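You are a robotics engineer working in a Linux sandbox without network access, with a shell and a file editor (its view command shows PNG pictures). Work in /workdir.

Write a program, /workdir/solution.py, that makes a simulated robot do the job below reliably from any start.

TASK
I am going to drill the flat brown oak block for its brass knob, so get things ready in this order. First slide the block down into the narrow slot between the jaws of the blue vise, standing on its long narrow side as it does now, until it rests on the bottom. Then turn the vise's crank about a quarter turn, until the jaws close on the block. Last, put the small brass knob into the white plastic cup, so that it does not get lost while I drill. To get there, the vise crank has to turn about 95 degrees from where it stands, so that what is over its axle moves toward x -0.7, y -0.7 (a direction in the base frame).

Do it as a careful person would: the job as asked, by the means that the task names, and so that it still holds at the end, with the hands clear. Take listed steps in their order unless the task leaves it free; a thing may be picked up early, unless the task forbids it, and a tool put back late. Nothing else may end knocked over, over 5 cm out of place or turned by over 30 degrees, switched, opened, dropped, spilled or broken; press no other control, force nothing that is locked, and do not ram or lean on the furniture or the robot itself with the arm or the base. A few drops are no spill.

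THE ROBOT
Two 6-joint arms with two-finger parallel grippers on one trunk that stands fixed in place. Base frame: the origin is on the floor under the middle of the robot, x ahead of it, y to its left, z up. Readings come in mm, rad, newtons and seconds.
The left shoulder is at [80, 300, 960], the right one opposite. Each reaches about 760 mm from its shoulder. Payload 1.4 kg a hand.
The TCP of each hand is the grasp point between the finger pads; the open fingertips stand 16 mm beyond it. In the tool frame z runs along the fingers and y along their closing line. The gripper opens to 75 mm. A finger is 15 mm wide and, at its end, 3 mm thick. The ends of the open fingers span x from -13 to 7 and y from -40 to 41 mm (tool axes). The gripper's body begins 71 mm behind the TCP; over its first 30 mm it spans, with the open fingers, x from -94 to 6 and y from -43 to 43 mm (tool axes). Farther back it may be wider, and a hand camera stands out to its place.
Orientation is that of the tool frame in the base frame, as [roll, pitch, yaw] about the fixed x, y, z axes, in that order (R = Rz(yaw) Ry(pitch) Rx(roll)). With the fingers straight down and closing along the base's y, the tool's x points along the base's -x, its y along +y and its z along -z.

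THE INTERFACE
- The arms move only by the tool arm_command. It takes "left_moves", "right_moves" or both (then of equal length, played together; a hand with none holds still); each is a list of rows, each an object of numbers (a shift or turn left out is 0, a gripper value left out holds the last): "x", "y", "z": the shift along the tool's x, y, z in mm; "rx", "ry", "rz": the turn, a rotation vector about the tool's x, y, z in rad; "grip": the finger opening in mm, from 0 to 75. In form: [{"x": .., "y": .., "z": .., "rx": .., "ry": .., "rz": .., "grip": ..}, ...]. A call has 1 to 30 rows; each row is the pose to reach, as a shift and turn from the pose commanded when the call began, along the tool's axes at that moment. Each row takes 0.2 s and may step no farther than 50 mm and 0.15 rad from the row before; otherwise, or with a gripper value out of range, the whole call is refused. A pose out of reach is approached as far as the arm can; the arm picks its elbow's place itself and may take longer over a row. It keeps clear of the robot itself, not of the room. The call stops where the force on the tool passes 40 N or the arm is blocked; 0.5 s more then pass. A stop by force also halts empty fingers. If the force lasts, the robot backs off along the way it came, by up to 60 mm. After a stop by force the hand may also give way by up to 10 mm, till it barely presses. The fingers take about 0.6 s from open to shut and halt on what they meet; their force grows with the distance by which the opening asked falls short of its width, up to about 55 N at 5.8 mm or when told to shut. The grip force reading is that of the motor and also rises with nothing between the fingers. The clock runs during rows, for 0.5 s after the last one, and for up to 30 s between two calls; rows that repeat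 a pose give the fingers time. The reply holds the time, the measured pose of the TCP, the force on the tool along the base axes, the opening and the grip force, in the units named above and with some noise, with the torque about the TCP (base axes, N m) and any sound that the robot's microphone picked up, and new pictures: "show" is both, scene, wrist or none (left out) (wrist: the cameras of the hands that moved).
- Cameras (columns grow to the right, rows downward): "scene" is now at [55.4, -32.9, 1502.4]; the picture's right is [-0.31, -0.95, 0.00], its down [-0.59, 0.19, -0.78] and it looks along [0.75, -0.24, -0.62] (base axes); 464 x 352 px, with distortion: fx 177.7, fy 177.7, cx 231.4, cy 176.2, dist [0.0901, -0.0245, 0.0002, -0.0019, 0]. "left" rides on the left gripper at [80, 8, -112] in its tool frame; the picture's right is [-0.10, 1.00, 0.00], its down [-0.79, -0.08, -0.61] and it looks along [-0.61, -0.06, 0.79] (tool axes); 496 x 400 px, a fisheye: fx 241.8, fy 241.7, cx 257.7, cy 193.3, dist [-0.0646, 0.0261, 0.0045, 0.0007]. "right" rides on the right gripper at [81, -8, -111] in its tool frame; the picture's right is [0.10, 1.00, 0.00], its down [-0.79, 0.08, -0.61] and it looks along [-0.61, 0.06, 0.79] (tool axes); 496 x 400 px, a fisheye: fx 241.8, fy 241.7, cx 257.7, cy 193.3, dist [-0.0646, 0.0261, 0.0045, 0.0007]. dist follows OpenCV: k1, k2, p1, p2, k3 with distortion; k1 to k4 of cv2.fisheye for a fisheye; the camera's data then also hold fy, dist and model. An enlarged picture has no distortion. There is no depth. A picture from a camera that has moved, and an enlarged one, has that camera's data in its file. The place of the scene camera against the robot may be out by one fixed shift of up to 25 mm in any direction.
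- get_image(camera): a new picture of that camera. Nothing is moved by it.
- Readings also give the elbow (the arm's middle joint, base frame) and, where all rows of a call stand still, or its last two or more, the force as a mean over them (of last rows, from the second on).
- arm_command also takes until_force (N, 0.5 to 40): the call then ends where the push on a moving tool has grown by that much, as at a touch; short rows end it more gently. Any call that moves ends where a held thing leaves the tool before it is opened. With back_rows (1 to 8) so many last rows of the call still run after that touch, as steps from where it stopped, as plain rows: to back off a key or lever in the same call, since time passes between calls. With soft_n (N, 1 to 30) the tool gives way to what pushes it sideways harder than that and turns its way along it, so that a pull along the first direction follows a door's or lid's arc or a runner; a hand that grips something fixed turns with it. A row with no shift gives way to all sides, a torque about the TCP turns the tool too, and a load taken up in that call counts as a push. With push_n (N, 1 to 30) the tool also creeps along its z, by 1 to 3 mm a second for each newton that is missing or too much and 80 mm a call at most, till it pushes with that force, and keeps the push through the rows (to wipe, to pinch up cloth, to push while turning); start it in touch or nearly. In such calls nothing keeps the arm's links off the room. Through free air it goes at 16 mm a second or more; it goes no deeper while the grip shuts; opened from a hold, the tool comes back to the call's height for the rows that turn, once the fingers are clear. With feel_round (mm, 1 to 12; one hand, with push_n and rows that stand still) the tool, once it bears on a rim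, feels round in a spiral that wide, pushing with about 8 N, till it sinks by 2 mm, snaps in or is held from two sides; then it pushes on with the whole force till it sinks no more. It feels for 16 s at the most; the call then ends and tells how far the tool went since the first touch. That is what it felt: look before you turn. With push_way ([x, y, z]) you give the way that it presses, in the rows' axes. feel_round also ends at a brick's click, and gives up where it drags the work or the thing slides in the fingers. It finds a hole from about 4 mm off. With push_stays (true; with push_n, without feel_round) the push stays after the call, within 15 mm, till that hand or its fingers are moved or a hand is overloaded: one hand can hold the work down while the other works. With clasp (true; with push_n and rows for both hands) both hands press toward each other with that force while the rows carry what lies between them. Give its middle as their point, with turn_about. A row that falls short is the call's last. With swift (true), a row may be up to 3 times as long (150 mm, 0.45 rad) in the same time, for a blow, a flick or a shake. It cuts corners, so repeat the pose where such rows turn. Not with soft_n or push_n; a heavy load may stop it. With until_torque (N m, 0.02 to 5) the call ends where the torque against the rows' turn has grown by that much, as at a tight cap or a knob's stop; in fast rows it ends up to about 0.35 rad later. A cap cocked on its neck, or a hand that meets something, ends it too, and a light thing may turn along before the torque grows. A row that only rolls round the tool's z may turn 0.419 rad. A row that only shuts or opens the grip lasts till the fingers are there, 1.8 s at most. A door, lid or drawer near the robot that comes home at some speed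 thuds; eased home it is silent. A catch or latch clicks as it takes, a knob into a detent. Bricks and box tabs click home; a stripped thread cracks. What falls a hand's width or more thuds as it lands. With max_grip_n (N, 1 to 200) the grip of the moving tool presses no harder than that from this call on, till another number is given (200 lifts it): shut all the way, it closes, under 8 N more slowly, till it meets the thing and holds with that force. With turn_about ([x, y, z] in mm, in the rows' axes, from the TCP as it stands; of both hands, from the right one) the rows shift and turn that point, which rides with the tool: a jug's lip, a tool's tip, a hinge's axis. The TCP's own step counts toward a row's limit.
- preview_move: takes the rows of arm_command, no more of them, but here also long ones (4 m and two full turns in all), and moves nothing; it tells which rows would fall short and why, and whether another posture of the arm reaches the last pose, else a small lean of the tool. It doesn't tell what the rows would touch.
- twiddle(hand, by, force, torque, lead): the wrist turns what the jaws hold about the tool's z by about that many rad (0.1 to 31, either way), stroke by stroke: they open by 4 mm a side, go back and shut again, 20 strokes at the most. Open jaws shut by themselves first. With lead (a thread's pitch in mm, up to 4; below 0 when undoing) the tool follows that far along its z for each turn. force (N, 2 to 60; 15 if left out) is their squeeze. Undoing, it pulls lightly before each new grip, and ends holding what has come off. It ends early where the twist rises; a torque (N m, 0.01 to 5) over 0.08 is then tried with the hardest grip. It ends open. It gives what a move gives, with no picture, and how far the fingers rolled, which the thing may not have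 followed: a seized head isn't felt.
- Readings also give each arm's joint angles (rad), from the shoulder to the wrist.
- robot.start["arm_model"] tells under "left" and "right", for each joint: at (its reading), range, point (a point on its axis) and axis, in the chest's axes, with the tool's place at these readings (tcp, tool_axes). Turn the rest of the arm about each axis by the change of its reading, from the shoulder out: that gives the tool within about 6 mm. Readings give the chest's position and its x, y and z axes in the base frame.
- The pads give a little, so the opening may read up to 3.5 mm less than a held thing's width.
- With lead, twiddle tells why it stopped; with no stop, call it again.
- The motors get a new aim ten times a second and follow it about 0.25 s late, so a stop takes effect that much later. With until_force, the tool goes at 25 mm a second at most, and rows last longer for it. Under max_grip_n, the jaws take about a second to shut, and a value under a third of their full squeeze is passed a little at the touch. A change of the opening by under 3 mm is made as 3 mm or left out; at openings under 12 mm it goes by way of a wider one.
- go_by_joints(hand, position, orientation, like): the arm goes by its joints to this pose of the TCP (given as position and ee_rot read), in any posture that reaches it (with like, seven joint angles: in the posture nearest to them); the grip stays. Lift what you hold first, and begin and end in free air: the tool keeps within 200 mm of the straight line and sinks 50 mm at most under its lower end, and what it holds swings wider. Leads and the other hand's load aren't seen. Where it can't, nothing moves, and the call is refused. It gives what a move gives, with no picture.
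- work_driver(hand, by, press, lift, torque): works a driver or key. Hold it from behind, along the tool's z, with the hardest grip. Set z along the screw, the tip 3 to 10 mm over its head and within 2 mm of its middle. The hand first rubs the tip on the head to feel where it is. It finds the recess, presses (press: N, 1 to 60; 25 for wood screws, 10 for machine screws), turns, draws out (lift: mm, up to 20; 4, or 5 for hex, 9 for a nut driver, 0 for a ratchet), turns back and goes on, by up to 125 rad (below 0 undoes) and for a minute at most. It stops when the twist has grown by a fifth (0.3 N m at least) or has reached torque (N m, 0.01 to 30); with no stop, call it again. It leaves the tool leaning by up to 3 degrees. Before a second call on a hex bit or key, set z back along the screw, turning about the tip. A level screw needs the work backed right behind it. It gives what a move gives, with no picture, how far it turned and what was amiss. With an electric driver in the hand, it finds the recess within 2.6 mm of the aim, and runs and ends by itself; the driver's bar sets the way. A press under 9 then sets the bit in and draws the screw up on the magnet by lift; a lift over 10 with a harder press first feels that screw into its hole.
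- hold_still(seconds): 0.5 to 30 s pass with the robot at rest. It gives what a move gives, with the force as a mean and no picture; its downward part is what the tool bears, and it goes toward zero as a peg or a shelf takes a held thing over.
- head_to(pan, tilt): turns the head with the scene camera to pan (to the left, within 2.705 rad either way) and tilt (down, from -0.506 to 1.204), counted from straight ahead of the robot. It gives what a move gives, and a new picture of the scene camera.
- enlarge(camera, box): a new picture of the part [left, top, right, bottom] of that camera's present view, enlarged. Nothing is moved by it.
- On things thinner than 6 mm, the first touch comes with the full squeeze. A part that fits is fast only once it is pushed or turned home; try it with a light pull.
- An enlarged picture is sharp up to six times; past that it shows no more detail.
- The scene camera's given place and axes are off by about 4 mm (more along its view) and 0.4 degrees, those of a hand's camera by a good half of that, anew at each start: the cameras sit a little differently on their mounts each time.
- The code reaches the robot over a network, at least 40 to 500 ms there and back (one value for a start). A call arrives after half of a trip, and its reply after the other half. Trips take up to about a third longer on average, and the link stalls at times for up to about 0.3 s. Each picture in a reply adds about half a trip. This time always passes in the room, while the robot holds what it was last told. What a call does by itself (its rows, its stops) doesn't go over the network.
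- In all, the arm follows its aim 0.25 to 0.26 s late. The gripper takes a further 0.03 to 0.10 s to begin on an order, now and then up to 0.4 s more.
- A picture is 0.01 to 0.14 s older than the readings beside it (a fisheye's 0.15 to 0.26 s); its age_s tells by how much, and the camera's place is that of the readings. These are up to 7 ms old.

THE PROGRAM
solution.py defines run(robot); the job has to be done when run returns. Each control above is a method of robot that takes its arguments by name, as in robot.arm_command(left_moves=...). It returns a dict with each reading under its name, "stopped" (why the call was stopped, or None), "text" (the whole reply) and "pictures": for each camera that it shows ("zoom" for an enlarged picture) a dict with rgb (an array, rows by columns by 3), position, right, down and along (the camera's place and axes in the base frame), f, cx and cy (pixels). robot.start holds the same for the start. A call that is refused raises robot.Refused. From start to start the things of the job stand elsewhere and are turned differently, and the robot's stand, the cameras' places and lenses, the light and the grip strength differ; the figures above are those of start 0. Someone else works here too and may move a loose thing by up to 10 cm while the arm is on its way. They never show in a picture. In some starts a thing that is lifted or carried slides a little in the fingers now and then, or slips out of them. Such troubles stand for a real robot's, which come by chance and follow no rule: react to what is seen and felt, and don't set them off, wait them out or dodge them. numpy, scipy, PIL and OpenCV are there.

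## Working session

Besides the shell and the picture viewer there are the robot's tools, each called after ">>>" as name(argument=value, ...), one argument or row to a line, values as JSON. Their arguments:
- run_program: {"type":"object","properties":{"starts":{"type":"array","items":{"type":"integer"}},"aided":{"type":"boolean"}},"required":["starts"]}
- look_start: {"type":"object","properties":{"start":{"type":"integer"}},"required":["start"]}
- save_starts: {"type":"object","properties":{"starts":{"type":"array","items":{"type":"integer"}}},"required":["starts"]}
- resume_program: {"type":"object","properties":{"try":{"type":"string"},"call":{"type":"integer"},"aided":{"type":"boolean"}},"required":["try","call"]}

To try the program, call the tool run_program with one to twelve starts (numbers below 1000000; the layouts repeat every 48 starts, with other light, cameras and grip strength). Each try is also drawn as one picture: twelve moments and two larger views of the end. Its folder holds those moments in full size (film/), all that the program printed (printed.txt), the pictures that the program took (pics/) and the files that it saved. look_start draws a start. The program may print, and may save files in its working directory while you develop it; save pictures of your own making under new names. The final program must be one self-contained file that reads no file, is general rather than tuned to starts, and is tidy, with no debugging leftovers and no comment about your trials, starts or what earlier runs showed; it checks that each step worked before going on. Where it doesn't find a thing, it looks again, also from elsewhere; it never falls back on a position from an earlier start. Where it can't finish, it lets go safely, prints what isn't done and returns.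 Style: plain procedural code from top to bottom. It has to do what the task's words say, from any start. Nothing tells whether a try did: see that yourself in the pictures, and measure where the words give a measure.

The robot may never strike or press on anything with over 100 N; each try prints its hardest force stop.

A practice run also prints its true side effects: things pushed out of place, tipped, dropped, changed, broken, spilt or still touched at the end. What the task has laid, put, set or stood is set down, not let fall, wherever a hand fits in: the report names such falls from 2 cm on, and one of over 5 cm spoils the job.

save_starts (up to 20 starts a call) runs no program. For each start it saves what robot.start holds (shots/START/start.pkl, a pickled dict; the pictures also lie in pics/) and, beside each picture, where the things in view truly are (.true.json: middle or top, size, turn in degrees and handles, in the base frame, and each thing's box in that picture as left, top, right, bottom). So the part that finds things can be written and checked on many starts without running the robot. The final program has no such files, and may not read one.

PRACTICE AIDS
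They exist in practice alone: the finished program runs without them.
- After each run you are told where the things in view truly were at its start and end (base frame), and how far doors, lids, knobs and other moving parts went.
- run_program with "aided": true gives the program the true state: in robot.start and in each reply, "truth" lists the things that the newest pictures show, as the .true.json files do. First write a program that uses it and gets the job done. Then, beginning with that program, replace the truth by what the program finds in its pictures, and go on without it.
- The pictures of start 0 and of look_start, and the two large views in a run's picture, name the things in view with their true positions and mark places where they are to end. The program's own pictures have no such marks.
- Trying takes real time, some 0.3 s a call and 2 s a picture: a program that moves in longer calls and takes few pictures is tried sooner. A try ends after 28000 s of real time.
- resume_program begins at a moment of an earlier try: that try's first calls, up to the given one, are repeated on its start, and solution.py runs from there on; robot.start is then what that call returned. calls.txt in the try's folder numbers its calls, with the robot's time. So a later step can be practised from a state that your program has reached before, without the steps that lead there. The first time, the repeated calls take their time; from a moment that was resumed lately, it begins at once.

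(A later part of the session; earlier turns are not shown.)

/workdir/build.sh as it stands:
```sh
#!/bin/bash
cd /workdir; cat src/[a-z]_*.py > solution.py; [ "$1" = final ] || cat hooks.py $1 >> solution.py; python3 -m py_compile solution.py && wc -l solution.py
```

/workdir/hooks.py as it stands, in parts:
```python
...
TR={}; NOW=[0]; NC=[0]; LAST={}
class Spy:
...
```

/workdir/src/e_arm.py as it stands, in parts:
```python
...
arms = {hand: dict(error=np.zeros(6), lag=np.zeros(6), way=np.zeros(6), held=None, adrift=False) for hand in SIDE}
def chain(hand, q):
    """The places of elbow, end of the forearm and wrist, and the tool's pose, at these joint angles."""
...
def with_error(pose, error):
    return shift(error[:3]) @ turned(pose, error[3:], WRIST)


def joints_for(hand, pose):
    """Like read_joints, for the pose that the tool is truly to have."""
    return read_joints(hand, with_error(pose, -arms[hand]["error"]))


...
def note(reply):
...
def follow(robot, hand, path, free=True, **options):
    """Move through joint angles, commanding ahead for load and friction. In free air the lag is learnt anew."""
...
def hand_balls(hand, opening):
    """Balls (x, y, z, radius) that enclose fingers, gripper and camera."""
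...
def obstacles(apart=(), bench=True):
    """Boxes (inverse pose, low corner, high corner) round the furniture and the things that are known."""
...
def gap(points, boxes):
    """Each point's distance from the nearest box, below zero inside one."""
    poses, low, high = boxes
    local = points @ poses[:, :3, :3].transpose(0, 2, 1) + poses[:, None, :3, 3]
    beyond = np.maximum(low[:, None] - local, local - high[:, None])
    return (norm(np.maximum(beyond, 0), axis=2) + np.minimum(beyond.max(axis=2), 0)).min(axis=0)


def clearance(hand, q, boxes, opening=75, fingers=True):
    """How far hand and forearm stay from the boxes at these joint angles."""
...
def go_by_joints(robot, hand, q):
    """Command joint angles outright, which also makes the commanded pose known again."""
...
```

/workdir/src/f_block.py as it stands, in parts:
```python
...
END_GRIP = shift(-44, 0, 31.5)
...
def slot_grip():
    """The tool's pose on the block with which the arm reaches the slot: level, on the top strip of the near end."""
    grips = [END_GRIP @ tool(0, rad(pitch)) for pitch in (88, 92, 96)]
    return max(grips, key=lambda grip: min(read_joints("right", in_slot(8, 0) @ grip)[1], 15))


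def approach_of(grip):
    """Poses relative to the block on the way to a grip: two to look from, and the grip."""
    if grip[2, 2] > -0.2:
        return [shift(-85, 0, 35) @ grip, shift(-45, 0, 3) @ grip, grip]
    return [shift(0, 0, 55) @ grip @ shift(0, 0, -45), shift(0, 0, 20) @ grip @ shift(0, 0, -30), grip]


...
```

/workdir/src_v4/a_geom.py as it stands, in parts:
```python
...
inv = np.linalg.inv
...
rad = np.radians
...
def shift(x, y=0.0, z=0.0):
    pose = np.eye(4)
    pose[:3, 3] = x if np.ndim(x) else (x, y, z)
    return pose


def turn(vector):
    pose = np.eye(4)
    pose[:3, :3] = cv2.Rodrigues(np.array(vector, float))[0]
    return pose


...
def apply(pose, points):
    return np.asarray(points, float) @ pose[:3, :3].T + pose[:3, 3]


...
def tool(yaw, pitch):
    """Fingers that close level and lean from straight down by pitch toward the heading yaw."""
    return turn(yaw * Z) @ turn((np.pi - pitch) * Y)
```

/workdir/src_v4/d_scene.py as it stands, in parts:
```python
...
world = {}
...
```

View /workdir/m.png

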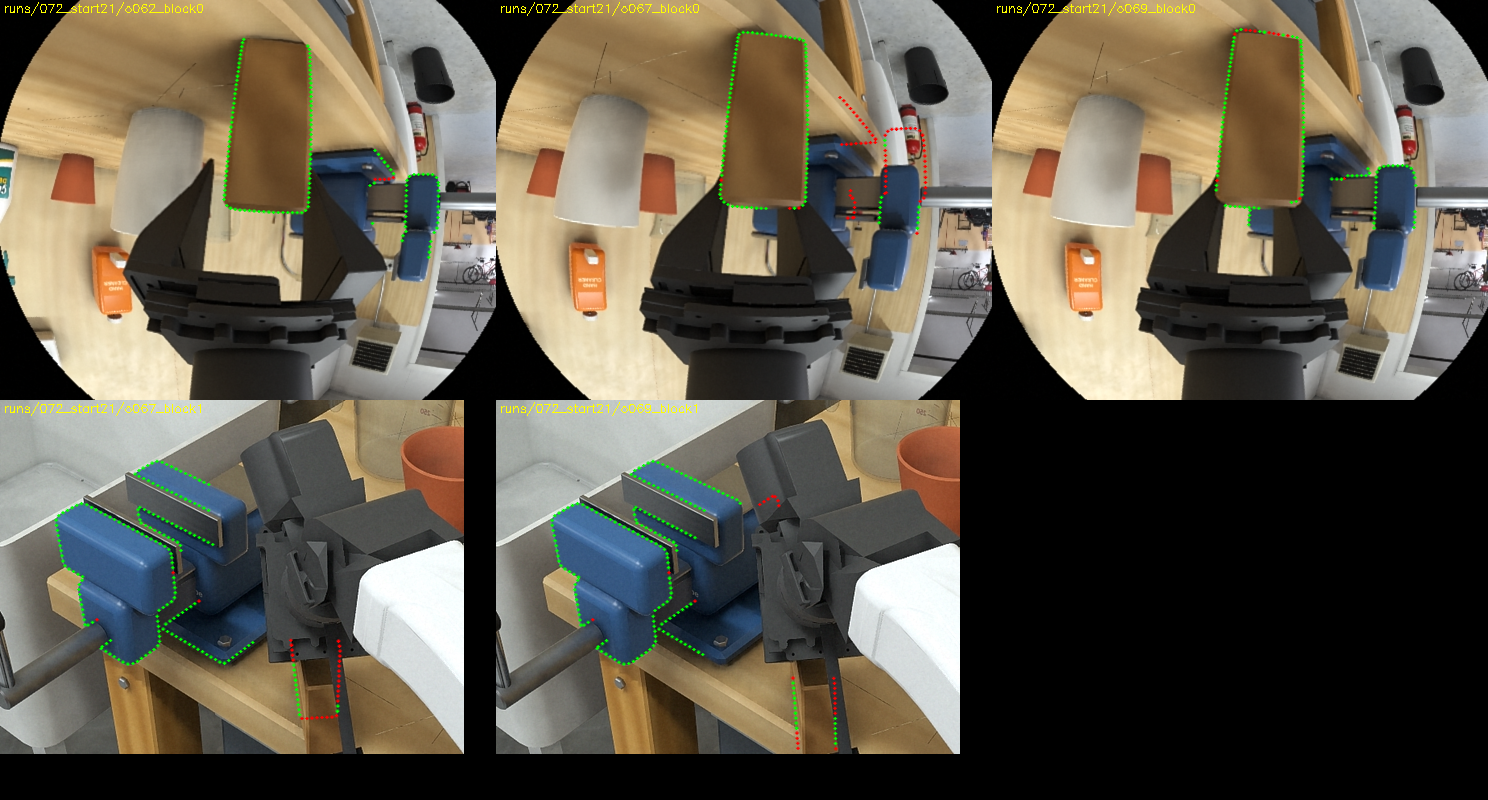

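```bash
cd /workdir; grep -E " c(18|29|34|62|69) sight" runs/072_start21/log.txt | cut -c1-130; cat > t34.py <<'EOF'
from lib import *
world['vise']=shift(767+16,40+14,958+3)@turn(rad(-45)*Z); V=world['vise']
world['cup']=V@shift(142,-226.5,-27); world['knob']=V@shift(10.5,-413.5,-64)
arms['right']['error']=np.r_[22,18,4,0,0,0.]
b=V@shift(29.4,-217.9,-39.1)@turn(rad(90-44.1)*Z); world['block']=b
print(np.degrees(np.arccos(-slot_grip()[2,2])))
for p in (88,92,96):
  g=END_GRIP@tool(0,rad(p))
  for P in [b@x for x in approach_of(g)]+[shift(25*Z)@b@g]:
    q,s=joints_for('right',P); B=hand_balls('right',58); pl,pose=chain('right',q); gp=gap(apply(with_error(pose,arms['right']['error']),B[:,:3]),obstacles(['block']))-B[:,3]
    print(p,'spare %.0f clear %.0f'%(s,clearance('right',q,obstacles(['block']),58)),B[gp.argmin()],gp.min().round())
EOF
python3 t34.py; cat src/d_scene.py | sed -n 1,156p
```

```text
 17.7 c18 sight block sup 0.98 0.81 d [19.1 15.7  0.1] S14 err [19.1 15.7  0.1] [-0.1  5.1 -3.5] [  23.3 -222.9  -40.8] yaw 2.2 ti
 25.2 c29 sight block sup 0.99 0.84 d [ 0.4 -0.4  0.1] S1 err [23.1 17.9  0.2] [-0.3  6.1 -3.1] [  22.5 -220.6  -40.2] yaw 3.3 til
 30.6 c34 sight block sup 0.95 0.89 0.98 0.93 d [-1.4 -0.7  4.4] S1 err [21.7 17.2  4.6] [ 0.6  4.8 -3.6] [  28.2 -218.4   -5.3] y
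 64.0 c62 sight block sup 0.97 0.84 d [ 0.2 -1.5 -2.5] S3 err [20.6 16.4 -2.6] [ 0.1  3.2 -3.3] [  33.3 -214.4  -41.6] yaw -44.4 t
 68.4 c69 sight block sup 0.91 0.90 0.54 0.90 d [ -4.7   4.7 -24.2] S6 err [ 15.9  21.1 -26.9] [-2.8  6.9 -4.1] [  11.2 -167.5  -3
96.00000000000001
88 spare 77 clear 95 [ -7. -35. -24.  13.] 95.0
88 spare 62 clear 65 [  84.   -8. -119.   19.] 65.0
88 spare 72 clear 33 [  84.   -8. -119.   19.] 33.0
88 spare 86 clear 36 [  84.   -8. -119.   19.] 36.0
92 spare 51 clear 90 [  84.   -8. -119.   19.] 90.0
92 spare 39 clear 61 [  84.   -8. -119.   19.] 61.0
92 spare 50 clear 29 [  84.   -8. -119.   19.] 29.0
92 spare 64 clear 30 [  84.   -8. -119.   19.] 30.0
96 spare 26 clear 84 [  84.   -8. -119.   19.] 84.0
96 spare 16 clear 56 [  84.   -8. -119.   19.] 56.0
96 spare 29 clear 25 [  84.   -8. -119.   19.] 25.0
96 spare 42 clear 25 [  84.   -8. -119.   19.] 25.0

# ---------------------------------------------------------------- finding things

BENCH_GUESS = 880
WORK_AREA = ((-60, -640), (340, -50))
# The ways a thing can rest: its turn, the height of its middle, and how many headings 30 degrees apart differ.
STANCES = {"block": [(np.eye(4), 37.5, 6), (turn(np.pi / 2 * X), 15, 6), (turn(np.pi / 2 * Y), 50, 6)],
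           "knob": [(np.eye(4), 13.5, 1), (turn(np.pi * X), 13.5, 1), (turn(rad(109) * Y), 13.5, 12)],
           "cup": [(np.eye(4), 50, 1)]}
SHAPES = {"vise": VISE, "crank": CRANK, "block": BLOCK, "knob": KNOB, "cup": CUP}
world = {}


def crank_pose(vise, angle):
    return vise @ AXLE @ turn(angle * X)


def on_plane(view, pixels, height):
    """Where the rays through pixels meet a level plane."""
    flat = (np.asarray(pixels, float) - (view["cx"], view["cy"])) / view["f"]
    rays = np.concatenate([flat, np.ones(flat.shape[:-1] + (1,))], axis=-1)
    for _ in range(0 if view.get("dist") is None else 6):
        rays[..., :2] += 0.8 * (pixels - project(view, rays)) / view["f"]
    rays = rays @ view["pose"][:3, :3].T
    eye = view["pose"][:3, 3]
    return eye + rays * ((height - eye[2]) / np.minimum(rays[..., 2:], -1e-3))


def spots(view, look, size, height, allowed, count):
    """The places on a level plane where a patch of this look and about this size stands out most."""
    rows, columns = view["shade"].shape[:2]
    places = on_plane(view, np.dstack(np.meshgrid(np.arange(columns), np.arange(rows))), height)
    blur = 0.25 * size * view["f"] / (1.3 * (view["pose"][2, 3] - height))
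    image = view["maps"][look]
    contrast = cv2.GaussianBlur(image, (0, 0), blur) - cv2.GaussianBlur(image, (0, 0), 2.5 * blur)
    peaks = (contrast == cv2.dilate(contrast, np.ones((2 * int(blur) + 3,) * 2))) & (contrast > 0.05) & allowed(places)
    return places[peaks][np.argsort(-contrast[peaks])[:count]]


def close_up(robot, points, margin, eye=None):
    """An enlarged picture that shows these points with a margin in mm, from the head unless another view is given."""
    eye = eye or world["scene"]
    local = apply(inv(eye["pose"]), np.atleast_2d(points))
    pixels = project(eye, local)
    size = np.array(eye["shade"].shape[1::-1])
    half = np.ptp(pixels, axis=0) / 2 + margin * eye["f"] / norm(local, axis=1).mean()
    half = size * np.clip((half / size).max(), 0.085, 0.5)
    middle = np.clip((pixels.min(axis=0) + pixels.max(axis=0)) / 2, half, size - half)
    corners = [int(value) for value in np.r_[middle - half, middle + half]]
    view = view_of(robot.enlarge(camera=eye.get("hand", "scene"), box=corners)["pictures"]["zoom"])
    view["pose"] = eye.get("correction", np.eye(4)) @ view["pose"]
    return view


def look_toward(robot, pan, tilt=0.7):
    world["scene"] = view_of(robot.head_to(pan=float(pan), tilt=tilt)["pictures"]["scene"])


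def has_heading(name, pose):
    return name not in ("knob", "cup") or abs(pose[2, 2]) < 0.9


def fit_level(view, name, pose, spread, **stages):
    """Fit a thing that may shift and turn about the vertical. Returns its support and its pose."""
    others = [key for key in SHAPES if key in world and key != name]
    shapes = [SHAPES[name]] + [covering(SHAPES[key]) for key in others]
    fixed = [world[key] for key in others]

    def placed(x):
        return shift(x[:3]) @ turned(pose, x[3] * Z * has_heading(name, pose))

    x, support = fit([view], shapes, lambda x: ([view["pose"]], [placed(x)] + fixed), spread, **stages)
    return support[0, 0], placed(x)


def best_of(rated):
    """Of pairs of a rating and a thing, the one that is rated highest."""
    return max(rated, key=lambda pair: pair[0], default=(-np.inf, None))


def vise_in(view, spot):
    yaws = heading(spot) + rad(np.arange(-100, 101, 20))
    guesses = [shift(spot) @ turn(yaw * Z) @ shift(-20, 0, 5) for yaw in yaws]
    _, pose = best_of(fit_level(view, "vise", guess, (20, 20, 10, 0.15), blurs=(8,), reaches=(6, 4))
                      for guess in guesses)
    return fit_level(view, "vise", pose, (10, 10, 12, 0.05), blurs=(4,))


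def crank_in(view, guess):
    """The support for the crank near this angle from straight up, and its angle."""
    def layout(x):
        return [view["pose"]], [crank_pose(world["vise"] @ shift(x[1:]), guess + x[0]), world["vise"]]

    x, support = fit([view], [CRANK, covering(VISE)], layout, (0.25, 3, 0.7, 0.7), blurs=(5,), reaches=(4, 3, 2))
    return support[0, 0], guess + x[0]


def find_vise(robot):
    for pan in (0, 0.7, -0.7):
        look_toward(robot, pan)
        for spot in spots(world["scene"], BLUE, 150, BENCH_GUESS + 75, lambda p: norm(p[..., :2], axis=-1) < 1100, 3):
            support, pose = vise_in(close_up(robot, spot, 190), spot)
            if support < 0.55:
                continue
            look_toward(robot, heading(apply(pose, (0, -150, 0)) - (50, 0, 0)))
            view = close_up(robot, apply(pose, [(-225, 0, 50), (-225, -80, -30), (150, 0, 0)]), 70)
            support, pose = fit_level(view, "vise", pose, (10, 10, 12, 0.05))
            if support >= 0.55:
                world["vise"] = pose
                return
    raise Trouble("the vise is not to be seen")


def bench_height():
    return world["vise"][2, 3] + BENCH_IN_VISE


def in_work_area(places):
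    local = apply(inv(world["vise"]), places)[..., :2]
    return np.all((local > WORK_AREA[0]) & (local < WORK_AREA[1]), axis=-1)


def thing_in(view, name, spot):
    """Fit a loose thing that stands on the bench about where the ray to spot passes."""
    pixel = project(view, apply(inv(view["pose"]), spot))
    guesses = [shift(on_plane(view, pixel, bench_height() + height)) @ turn(rad(30 * step) * Z) @ lie
               for lie, height, headings in STANCES[name] for step in range(headings)]
    reach = 8 if name == "knob" else 18
    fits = [fit_level(view, name, guess, (reach, reach, 1.5, 0.25), blurs=(8,), reaches=(6, 4)) for guess in guesses]
    fits.sort(key=lambda found: -found[0])
    return best_of(fit_level(view, name, pose, (4, 4, 2, 0.1), blurs=(), reaches=(4, 3, 2)) for _, pose in fits[:6])


def search_bench(robot, name, eye=None, parts=1):
    """Look for a loose thing all over the bench, in so many close-ups. Notes its pose and tells if it was found."""
    world.pop(name, None)
    look, size, height = {"block": (OAK, 70, 35), "knob": (BRASS, 28, 13), "cup": (WHITE, 90, 50)}[name]
    (near, right), (far, left) = WORK_AREA
    cuts = np.linspace(left, right, parts + 1)
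    found = []
    for strip in zip(cuts, cuts[1:]):
        corners = apply(world["vise"], [(x, y, BENCH_IN_VISE + 40) for x in (near, far) for y in strip])
        for spot in spots(close_up(robot, corners, 10, eye), look, size, bench_height() + height, in_work_area, 5):
            if best_of(found)[0] < 0.8:
                found.append(thing_in(close_up(robot, spot, 100, eye), name, spot))
    support, pose = best_of(found)
    if support > 0.65:
        world[name] = pose
    return name in world


def look_again(robot, name):
    """Note where a loose thing is now; if it does not show, keep where it was last seen."""
    last = world.get(name)
    if not search_bench(robot, name) and last is not None:
        world[name] = last
```

```bash
cd /workdir; cat > e34.py <<'EOF'
def run(robot):
    robot=Spy(robot); note(robot.start); arm=arms['right']
    def show(tag):
        robot.get_image(camera='right'); t=TR['oak block']
        seat=inv(arm['read'])@np.r_[t['centre'],1]
        print(tag,'q',(arm['q']*1000).round(),'read',arm['read'][:3,3],'block',t['centre'],t['yaw'],t.get('tilt'),'in read frame',seat[:3],'F',arm['force'])
    show('start')
    q0=arm['q'].copy(); q1=np.array([398,1045,480,721,1827,208])/1000
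    go_by_joints(robot,'right',q0-(0,0.04,0,0,0,0)); show('reset')
    for s in (0.2,0.4,0.6,0.8,0.9,1,0.8,0.6,0.4,0.2,0):
        follow(robot,'right',[q0+s*(q1-q0)-(0,0.06,0,0,0,0)]); show(s)
EOF
./build.sh e34.py
```

```text
1717 solution.py
```

>>> resume_program(
  try="072_start21",
  call=64,
  aided=true,
)

```text
start 21: the program ran to its end; ended at 79 s after 25 calls; force stops 0; side effects: oak block is still touched; picture: runs/073_start21/film.png
truly, at the start (base frame, mm): oak block middle [627.0, -134.0, 917.0], turned -132.0 degrees; vise jaws top [767.0, 40.0, 958.0], turned -135.0 degrees; vise crank middle [660.0, 146.0, 960.0], turned to 0.0 degrees (shut 0.0, open 360.0); cabinet knob middle [485.0, -262.0, 893.0], turned -172.0 degrees; oil measuring cup middle [711.0, -221.0, 930.0], turned 76.0 degrees; drive sprocket middle [497.0, -394.0, 886.0], turned 45.0 degrees; drive sprocket middle [398.0, -493.0, 886.0], turned 45.0 degrees; valve cover middle [547.0, -585.0, 902.0], turned 45.0 degrees; rag cabinet top drawer middle [667.0, -313.0, 713.0], slid to -0.0 (shut 0.0, open 392.0); vise jaw middle [735.0, 71.0, 968.0], slid to 0.0 (shut 0.0, open 42.0)
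truly, at the end (base frame, mm): oak block middle [641.0, -132.0, 979.0], turned -178.0 degrees; vise jaws top [767.0, 40.0, 958.0], turned -135.0 degrees; vise crank middle [660.0, 146.0, 960.0], turned to 0.0 degrees (shut 0.0, open 360.0); cabinet knob middle [485.0, -262.0, 893.0], turned -172.0 degrees; oil measuring cup middle [711.0, -221.0, 930.0], turned 76.0 degrees; vise jaw middle [735.0, 71.0, 968.0], slid to 0.0 (shut 0.0, open 42.0); flower pot middle [912.0, -247.0, 925.0], turned 45.0 degrees; drive sprocket middle [497.0, -394.0, 886.0], turned 45.0 degrees; rag cabinet top drawer middle [667.0, -313.0, 713.0], slid to -0.0 (shut 0.0, open 392.0); measuring jug middle [1061.0, -212.0, 952.0], turned 45.0 degrees; flower pot middle [898.0, -488.0, 925.0], turned 45.0 degrees
truly, parts that move: vise crank turns from 0 (shut) to 360 (open) degrees: 0 at the start, 0 to 0 on the way, 0 at the end; rag cabinet top drawer slides from 0 (shut) to 392 (open) mm: -0 at the start, -0 to -0 on the way, -0 at the end; vise jaw slides from 0 (shut) to 42 (open) mm: 0 at the start, 0 to 0 on the way, 0 at the end
start q [ 323.  728. 1049.  473. 1768.  155.] read [ 642.8 -132.1  983.1] block [640.0, -135.0, 945.0] -179.0 1 in read frame [31.9 -2.6 21.1] F [-1.1 -0.6 -1.7]
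reset q [ 323.  723. 1051.  490. 1768.  155.] read [ 639.4 -133.6  981.8] block [636.0, -136.0, 943.0] -179.0 0 in read frame [32.5 -2.  21.6] F [ 7.6  2.3 -1.1]
0.2 q [ 337.  730.  937.  541. 1777.  162.] read [ 646.  -123.4 1016.1] block [644.0, -126.0, 978.0] -178.0 3 in read frame [32.2 -2.8 20.4] F [-11.7  -5.   -4.8]
0.4 q [ 351.  799.  836.  576. 1787.  178.] read [ 654.2 -112.2 1011.1] block [652.0, -114.0, 972.0] -179.0 3 in read frame [33.1 -2.2 21. ] F [ 3.7  0.6 -1.1]
0.6 q [ 368.  852.  719.  607. 1805.  187.] read [ 662.8 -100.5 1022.7] block [662.0, -103.0, 983.0] -179.0 5 in read frame [33.5 -3.3 21.2] F [-12.5  -6.7  -6.1]
0.8 q [ 384.  922.  604.  665. 1812.  192.] read [ 665.5  -89.  1018. ] block [661.0, -93.0, 972.0] -178.0 4 in read frame [40.6 -4.5 21.9] F [-13.   -5.5  -6.5]
0.9 q [ 391.  951.  541.  698. 1826.  202.] read [ 666.4  -85.5 1019.9] block [662.0, -90.0, 979.0] -179.0 5 in read frame [36.4 -5.  19. ] F [-13.4  -5.1  -6. ]
1 q [ 398.  997.  501.  712. 1829.  211.] read [ 668.7  -80.2 1005.3] block [662.0, -85.0, 961.0] -179.0 3 in read frame [40.2 -5.2 19.8] F [10.1  5.3 -0.3]
0.8 q [ 384.  951.  536.  710. 1813.  202.] read [ 666.1  -88.4 1019. ] block [662.0, -88.0, 985.0] -179.0 5 in read frame [30.2 -0.2 16.1] F [13.7  5.9  2.1]
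0.6 q [ 370.  853.  684.  644. 1803.  188.] read [ 660.2 -100.3 1029.7] block [662.0, -99.0, 1004.0] -179.0 7 in read frame [20.3  0.6 15.9] F [14.   6.2  2.7]
0.4 q [ 353.  780.  850.  546. 1792.  178.] read [ 656.3 -111.7 1022.2] block [655.0, -111.0, 981.0] -179.0 5 in read frame [35.  -0.1 21.8] F [13.6  5.9  2.8]
0.2 q [ 337.  731.  946.  520. 1782.  168.] read [ 648.4 -123.  1015.6] block [646.0, -123.0, 976.0] -179.0 4 in read frame [33.9 -0.4 20.7] F [-6.1 -1.5 -4.5]
0 q [ 321.  677. 1025.  485. 1765.  150.] read [ 642.9 -133.  1020. ] block [641.0, -132.0, 979.0] -178.0 4 in read frame [34.8  0.6 21.7] F [13.1  5.2  2.4]
```

```bash
cd /workdir && wc -l src/*.py && cat src/f_block.py
```

```text
   76 src/a_geom.py
   60 src/b_shapes.py
  214 src/c_vision.py
  156 src/d_scene.py
  389 src/e_arm.py
  421 src/f_block.py
  113 src/g_crank.py
  102 src/h_knob.py
   75 src/z_run.py
 1606 total


# ---------------------------------------------------------------- holding things

WEIGHTS = {"block": 1.5, "knob": 0.8}


def holder():
    """The hand that holds a thing, if one does."""
    return next((hand for hand, arm in arms.items() if arm["held"]), None)


def held_pose():
    return tool_pose(holder()) @ arms[holder()]["held"][1]


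def tool_for(pose):
    """The tool's pose at which the held thing has this pose."""
    return pose @ inv(arms[holder()]["held"][1])


def spare_reach(pose):
    return joints_for(holder(), tool_for(pose))[1]


def bear(share):
    """Allow for the hand taking up (1) or being relieved of (-1) the weight of what it holds."""
    arm = arms[holder()]
    name, seat = arm["held"]
    arm["lag"] = arm["lag"] + force_lag(holder(), arm["q"], seat[:3, 3], share * WEIGHTS[name] * Z)


def grasp(robot, hand, name, narrowest, widest):
    if not narrowest < set_grip(robot, hand, 0, max_grip_n=200) < widest:
        raise Trouble(f"the fingers did not close on the {name}")
    pose, thing = tool_pose(hand), world.pop(name)
    if name == "block":
        skew = np.cross(thing[:3, 1], pose[:3, 1])
        thing = turned(thing, skew / np.sinc(np.arcsin(norm(skew)) / np.pi))
    seat = inv(pose) @ thing
    seat[1, 3] = 0
    arms[hand].update(held=(name, seat), resting_place=pose @ seat)
    bear(1)


def carry(robot, goal, **options):
    move(robot, holder(), tool_for(goal), **options)


def set_down(robot, place):
    """Lower the held thing onto its place until that bears it."""
    carry(robot, shift(5 * Z) @ place, step=8, within=2)
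    bear(-1)
    carry(robot, shift(-3 * Z) @ place, step=3, tries=1, free=False)


def let_go(robot, opening=55):
    open_fingers(robot, holder(), opening)
    forget_held(holder())


# ---------------------------------------------------------------- the block

END_GRIP = shift(-44, 0, 31.5)
# Places across the slot and slants in it, from flush with the fixed jaw to the one that takes the least reach.
SEATS = [(7, 0), (3, 0), (0, 0), (-4, 0), (-2.5, rad(2)), (-1.2, rad(4)), (0, rad(6))]
FLOOR_HALF = 19
SLOT_PLAY = 12


def ends_of(block):
    """The standing block's two level frames, x along its length."""
    return [shift(block[:3, 3]) @ turn((heading(block[:3, 0]) + half) * Z) for half in (0, np.pi)]


def lies_flat(block):
    return abs(block[2, 1]) > 0.7


def stood_up(block):
    """The block standing on the bench on its long narrow side, where it is now."""
    return shift(0, 0, bench_height() + BLOCK_HALF[2] - block[2, 3]) @ ends_of(block)[0]


def righting(block):
    """Poses that lift the block straight up and then bring it upright, a little over the bench."""
    upright = shift(20 * Z) @ stood_up(block)
    lifted = shift((upright - block)[:3, 3]) @ block
    return [lifted, between(lifted, upright, 0.5), upright]


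def in_slot(short, height, across=0.0, askew=0.0):
    """The block's pose so far short of the slot's middle, so high over its floor and so far toward the fixed jaw."""
    return world["vise"] @ shift(across, -short, BLOCK_HALF[2] + height) @ turn((np.pi / 2 - askew) * Z)


def slot_grip():
    """The tool's pose on the block with which the arm reaches the slot: level, on the top strip of the near end."""
    grips = [END_GRIP @ tool(0, rad(pitch)) for pitch in (88, 92, 96)]
    return max(grips, key=lambda grip: min(read_joints("right", in_slot(8, 0) @ grip)[1], 15))


def approach_of(grip):
    """Poses relative to the block on the way to a grip: two to look from, and the grip."""
    if grip[2, 2] > -0.2:
        return [shift(-85, 0, 35) @ grip, shift(-45, 0, 3) @ grip, grip]
    return [shift(0, 0, 55) @ grip @ shift(0, 0, -45), shift(0, 0, 20) @ grip @ shift(0, 0, -30), grip]


def opening_for(grip):
    return min(75, 58 + 40 * abs(heading(grip[:3, 2])))


def grip_leeway(block, grip, hand="right"):
    poses = [block @ pose for pose in approach_of(grip)] + [shift(25 * Z) @ block @ grip]
    return leeway(hand, poses, obstacles(["block"]), opening=opening_for(grip))


def block_room(poses):
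    """How far the block stays from the vise and the other things at these poses."""
    corners = list(itertools.product((-50, -25, 0, 25, 50), (-15, 15), (-33, 33)))
    return gap(np.vstack([apply(pose, corners) for pose in poses]), obstacles(["block"], bench=False)).min()


def straddle(askew, pitch, back, depth):
    """A grip so deep over the block's top and so far back from its middle, rated by the open fingers' room."""
    sunk = (depth + 7 * np.sin(pitch)) / np.cos(pitch)
    grip = shift(-back, 0, BLOCK_HALF[2] - depth) @ turn(askew * Z)
    grip = grip @ shift(np.clip(np.sin(pitch) * (sunk - 24) / 2, 0, min(15, 38 - back))) @ tool(0, pitch)
    pads = [(x, side * opening_for(grip) / 2, z) for side in (-1, 1) for x in (-13, 7) for z in range(16, -57, -8)]
    block = np.eye(4)[None], -BLOCK_HALF[None], BLOCK_HALF[None]
    grips = [grip @ shift(0, -aside * askew, 0) for aside in (0, 7, 14)]
    return best_of((gap(apply(grip, pads), block).min(), grip) for grip in grips)


def squared(grip):
    """Where the block gets to, from where it stood, as the fingers close on it askew."""
    askew = heading(grip[:3, 2])
    return turned(shift(0, grip[1, 3]), askew * Z, (grip[0, 3], 0, 0)) @ shift(15 * abs(askew))


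def slanting_grip(block):
    """The best slanting grip on the standing block's top: its rating, and the hand, the block's frame and the grip."""
    askews, pitches = rad((0, 10, -10, 20, -20, 28, -28, 35, -35, 42, -42)), rad((20, 30, 40, 48, 55, 62, 70, 78))
    grips = []
    for askew, pitch, back, depth in itertools.product(askews, pitches, (0, 12, 25, 38), (15, 8, 3)):
        room, grip = straddle(askew, pitch, back, depth)
        cost = 20 * abs(askew) + back / depth + (0.25 + abs(askew)) * (15 - depth) + 2 * max(8 - room, 0)
        for end in ends_of(block):
            if room > 4 and 20 - cost > best_of(grips)[0] and joints_for("right", end @ grip)[1] > 5:
                spare, brush = min(grip_leeway(end, grip), 20), max(8 - block_room([end @ squared(grip)]), 0)
                rating = spare - cost - 4 * max(9 - spare, 0) - brush - 3 * max(brush - 12, 0)
                if spare > -8:
                    grips.append((rating, ("right", end, grip)))
    return best_of(grips)


def corner_grip(block):
    """Like slanting_grip, with either hand, on a corner of the lying block that juts over the bench's edge."""
    grips, boxes = [], obstacles(["block"])
    for back, depth, pitch in itertools.product((30, 38, 46), (20, 12, 4), rad((75, 60, 90, 45, 30))):
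        grip, cost = shift(-back, 0, BLOCK_HALF[2] - depth) @ tool(0, pitch), 0.1 * (back - depth)
        for hand, end in itertools.product(SIDE, (block @ turn(np.pi * axis) for axis in (0 * X, X, Y, Z))):
            if (inv(world["vise"]) @ end @ grip)[0, 3] < BENCH_EDGE and -cost > best_of(grips)[0]:
                room = min(leeway(hand, [pose @ grip for pose in righting(end)], boxes, opening=30),
                           grip_leeway(end, grip, hand))
                if room > 1:
                    grips.append((1.5 * min(room - 10, 0) - cost, (hand, end, grip)))
    return best_of(grips)


def turning_place(hand, end, grip):
    """Where to set the block down from another grip so that the level grip fits."""
    vise, level, boxes = world["vise"], slot_grip(), obstacles(["block"])
    start, square = stood_up(end) @ squared(grip), inv(squared(grip)) @ grip
    places = []
    for inward, along, yaw in itertools.product((30, 15), np.arange(-380, -120, 20), rad((45, 35, 20, 5))):
        place = stood_up(vise @ shift(inward, along) @ turn(yaw * Z))
        length = norm((place - start)[:3, 3]) + 80 * norm(turn_of(inv(start) @ place))
        way = [shift(20 * Z) @ between(start, place, share) for share in np.linspace(0, 1, int(length / 25) + 2)]
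        cost, lacks = 0.04 * length - 0.1 * inward, [18 - block_room(way), 25 - block_room([place])]
        if -cost - norm(np.maximum(lacks, 0)) > best_of(places)[0]:
            lacks += [3 * (22 - grip_leeway(place, level)), 20 - grip_leeway(place, square, hand),
                      15 - leeway(hand, [pose @ square for pose in way], boxes)]
            places.append((-cost - norm(np.maximum(lacks, 0)), place))
    return best_of(places)[1]


def take_block(robot, hand, end, grip):
    world["block"] = end
    close_in(robot, hand, "block", approach_of(grip), opening_for(grip))
    grasp(robot, hand, "block", 26, 33)


def turn_block(robot, hand, end, grip):
    """Lift the block a little and stand it so that one end faces the right arm."""
    place = turning_place(hand, end, grip)
    take_block(robot, hand, end, grip)
    lifted, _, upright = righting(held_pose())
    if lies_flat(lifted):
        carry(robot, lifted, step=10, tries=1)
    carry(robot, upright, step=10, tries=1)
    carry(robot, shift(20 * Z) @ place, step=18, tries=1)
    arms[hand]["resting_place"] = place
    must_see(robot, hand, "block", overhead=True)
    set_down(robot, place)
    let_go(robot)
    withdraw(robot, hand, 50, 30)


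def way_down_to(pose):
    return [shift(35 * Z) @ pose @ shift(0, 0, -80), shift(15 * Z) @ pose @ shift(0, 0, -20), pose]


def swinging_push(block):
    """The rating of a push that swings one end of the standing block away from the arm, and the closed hand's poses."""
    plans = []
    for end, pitch, swing in itertools.product(ends_of(block), rad((45, 52, 60)), rad((30, 20))):
        radial = wrap(from_shoulder(end) - heading(end[:3, 0]))
        side = np.sign(radial)
        swung = [turned(end, side * angle * Z, (-50, 0, 0)) for angle in np.linspace(0, swing, 4)]
        hand = shift(0, 0, -10) @ tool(from_shoulder(end), pitch) @ shift(5, 0, -16)
        poses = way_down_to(shift(apply(end, (38, -side * 32, 0))) @ hand)
        poses += [shift(apply(pose, (38, -side * 15, 0))) @ hand for pose in swung]
        room = min(leeway("right", poses, obstacles(["block"]), opening=0), 3 * block_room(swung) - 15)
        if room > -3:
            plans.append((min(room, 15) - 10 * (abs(radial) - swing), poses))
    return best_of(plans)


def pushed(block, point, stroke):
    """Where the lying block gets to when a finger takes one of its points along."""
    for _ in range(4):
        lever = block[:3, :3] @ point
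        block = shift(stroke / 4) @ turned(block, np.cross(lever, stroke / 4) / (lever @ lever + 45 ** 2), point)
    return block


def edging_push(block):
    """Like swinging_push, to bring a corner of the lying block over the bench's edge."""
    plans, to_vise = [], inv(world["vise"])
    for face, aside, length in itertools.product((X, -X, Z, -Z), (-0.6, 0, 0.6), (15, 30, 45, 60)):
        point, outward = (face + aside * np.cross(Y, face)) * BLOCK_HALF, block[:3, :3] @ face
        after, unturned = pushed(block, point, -length * outward), shift(-length * outward) @ block
        now, then, farthest = ((to_vise @ pose)[0, 3] - BENCH_EDGE for pose in (block, after, unturned))
        if farthest < 10 or then > now + 3 or block_room([after]) < 5:
            continue
        gain = max(corner_grip(after)[0], -25) - 0.3 * abs(then - 20) - 0.05 * length
        for askew, pitch in itertools.product(rad((0, 20, -20, 40, -40)), rad((35, 48, 60))):
            hand = shift(apply(block, point) + 13 * Z) @ tool(from_shoulder(block) + askew, pitch) @ shift(0, 0, 4)
            poses = way_down_to(shift(30 * outward) @ hand)
            poses += [shift((12 - share * length) * outward) @ hand for share in (0, 0.5, 1)]
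            room = min(leeway("right", poses[:3], obstacles(bench=False), opening=0),
                       leeway("right", poses, obstacles(["block"]), opening=0) + 5)
            if room > 3:
                spare = joints_for("right", poses[2])[1]
                plans.append((gain + min(room, 8) + 0.2 * min(spare, 35) - 3 * abs(askew), poses))
    return best_of(plans)


def push_block(robot, poses):
    """Bring the closed hand down beside the block through the first three poses, and push through the others."""
    poses = [inv(world["block"]) @ pose for pose in poses]
    close_in(robot, "right", "block", poses[:3], 0)
    path = [world["block"] @ pose for pose in poses[2:]]
    follow(robot, "right", [joints_for("right", between(a, b, share))[0] for a, b in zip(path, path[1:])
                            for share in (0.25, 0.5, 0.75, 1)], free=False)
    move(robot, "right", path[1], step=10, tries=1)
    withdraw(robot, "right", 70, 20)


def first_in_reach(poses):
    return next((pose for pose in poses if spare_reach(pose) > 4), poses[-1])


def askew_in_slot(short, height, play):
    """Like in_slot, with the block's near end so far toward the arm as leaves this play between the jaws."""
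    between_jaws = min(105 - short, 100)
    askew = (SLOT_PLAY - play) / between_jaws
    return in_slot(short, height, (between_jaws / 2 - 50) * askew, askew)


def nearest_in_reach(least, height, play):
    """The block's pose that is as little short of the slot's middle as the arm allows, askew if need be."""
    choices = itertools.product(range(least, 94, 2), np.linspace(SLOT_PLAY, play, 5))
    return first_in_reach([askew_in_slot(short, height, left) for short, left in choices])


def off_seat():
    """How far the held block is beyond the slot's middle, and how high over its floor."""
    return (inv(in_slot(0, 0)) @ held_pose())[(0, 2), 3]


def align_in_slot(robot, least, height, play, within):
    for _ in range(4):
        goal = nearest_in_reach(least, height, play)
        carry(robot, goal, step=10, within=within / 2)
        must_see(robot, "right", "block", overhead=True)
        corners = apply(inv(goal) @ held_pose(), [(x, 0, -BLOCK_HALF[2]) for x in (-50, 50)])
        if np.abs(corners[:, 1]).max() < within:
            return
    if np.abs(corners[:, 1]).max() > 2 * within:
        raise Trouble("the block can't be lined up with the slot")


def swivel_into_seat(robot):
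    """Like seat_in_slot, where the arm is too short for it.

    The block's far end is stood on the floor and the grip is eased. Then only the arm's swing and its wrist move:
    the hand swivels on the block and slides it on, while the jaws guide it.
    """
    arm, joints = arms["right"], np.eye(6)[[0, 3, 4]]
    bear(-1)
    unhindered = arm["lag"]
    carry(robot, nearest_in_reach(0, 0, play=3), step=4, within=4, tries=3)
    set_grip(robot, "right", 0, max_grip_n=8)
    for _ in range(8):
        must_see(robot, "right", "block", first=True, overhead=True)
        short = -off_seat()[0]
        if short < FLOOR_HALF - 7:
            break
        miss = tool_for(askew_in_slot(max(short - 14, 4), 2, play=1)) - tool_pose("right")
        turns = np.linalg.solve((joints @ levers("right", arm["q"])).T, miss[:3, 3]) @ joints
        follow(robot, "right", [arm["q"] + share * turns for share in (0.25, 0.5, 0.75, 1)])
    arm["lag"] = unhindered
    follow(robot, "right", [arm["q"]], free=False)
    must_see(robot, "right", "block", overhead=True)


def seat_in_slot(robot):
    """Bring the block's middle over the slot's short floor, and lower it until it rests there."""
    for _ in range(4):
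        seat = next((seat for seat in SEATS if spare_reach(in_slot(4, 5, *seat)) > 4), SEATS[-1])
        carry(robot, first_in_reach([in_slot(short, 6, *seat) for short in range(20)]), step=5, tries=1, free=False)
        must_see(robot, "right", "block", overhead=True)
        if abs(off_seat()[0]) < FLOOR_HALF - 9:
            break
    bear(-1)
    for depth in (3, 6, 9):
        goal = first_in_reach([in_slot(short, -depth, *seat) for short in range(20)])
        carry(robot, goal, step=3, tries=1, free=False)
        must_see(robot, "right", "block", overhead=True)
        along, height = off_seat()
        if height < 2.5 and abs(along) < FLOOR_HALF - 3:
            break


def way_to_vise(start):
    """Poses that bring the block beside the vise, as low and as far from the bench's edge as there is room, and up."""
    top, boxes = JAW_TOP + 14 - BENCH_IN_VISE, obstacles()
    for rise, inward, askew in itertools.product((55, 70, 90, 120, top), (45, 30, 15, 0), rad((0, 10, 20))):
        stops = [shift(rise * Z) @ start] + [in_slot(125, BENCH_IN_VISE + up, inward, askew) for up in (rise, top)]
        way = [between(a, b, share) for a, b in zip(stops, stops[1:]) for share in np.linspace(0.1, 1, 10)]
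        if block_room(way) > 14 and leeway("right", map(tool_for, way), boxes, opening=30) > 16:
            break
    return stops


def slide_into_slot(robot):
    lifted, beside, raised = way_to_vise(ends_of(held_pose())[0])
    carry(robot, lifted, step=12, tries=1)
    carry(robot, beside, step=20, tries=1)
    carry(robot, raised, step=20)
    must_see(robot, "right", "block", first=True, overhead=True)
    align_in_slot(robot, 35, JAW_TOP + 10, play=10, within=2.5)
    align_in_slot(robot, 20, 40, play=8, within=3)
    align_in_slot(robot, 0, 14, play=6, within=3)
    if spare_reach(in_slot(8, 6, *SEATS[-1])) > 4:
        seat_in_slot(robot)
    else:
        swivel_into_seat(robot)
    along, height = off_seat()
    if height > 8 or abs(along) > FLOOR_HALF - 3:
        raise Trouble("the block does not come to rest on the slot's floor")
    let_go(robot, 75)
    withdraw(robot, "right", 20, 70)


def block_is_in_slot(robot):
    """Whether the head camera sees the block standing on the bottom of the slot."""
    view = close_up(robot, world["vise"][:3, 3] + 30 * Z, 110)
    support, pose = best_of(fit_level(view, "block", in_slot(short, 0, across), (4, 4, 2, 0.05))
                            for short in (0, 12) for across in (-2, 4))
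    along, across, height = (inv(in_slot(0, 0)) @ pose)[:3, 3]
    if support < 0.7 or abs(along) > FLOOR_HALF + 3 or abs(across) > 10 or abs(height) > 6:
        return False
    world["block"] = pose
    return True


def make_block_ready(robot):
    """Bring the block a step nearer to standing where the level grip fits: by another grip, or else by a push."""
    block = world["block"]
    plan_grip, plan_push = (corner_grip, edging_push) if lies_flat(block) else (slanting_grip, swinging_push)
    grip_rating, grip = plan_grip(block)
    push_rating, push = plan_push(block) if grip_rating < -8 else best_of([])
    if push_rating > grip_rating:
        push_block(robot, push)
    elif grip:
        turn_block(robot, *grip)
    else:
        raise Trouble("the block can't be reached where it is")


def block_into_vise(robot):
    """One go at the block: stand it in the slot, or else make it easier to take. Returns whether it is in."""
    if block_is_in_slot(robot):
        return True
    for name in ("cup", "knob"):
        look_again(robot, name)
    find_on_bench(robot, "block")
    if abs(world["block"][2, 0]) > 0.7:
        raise Trouble("the block stands on its end")
    grip = slot_grip()
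    end = max(ends_of(world["block"]), key=lambda end: grip_leeway(end, grip))
    if lies_flat(world["block"]) or grip_leeway(end, grip) < 12:
        make_block_ready(robot)
        return False
    take_block(robot, "right", end, grip)
    slide_into_slot(robot)
    return block_is_in_slot(robot)
```

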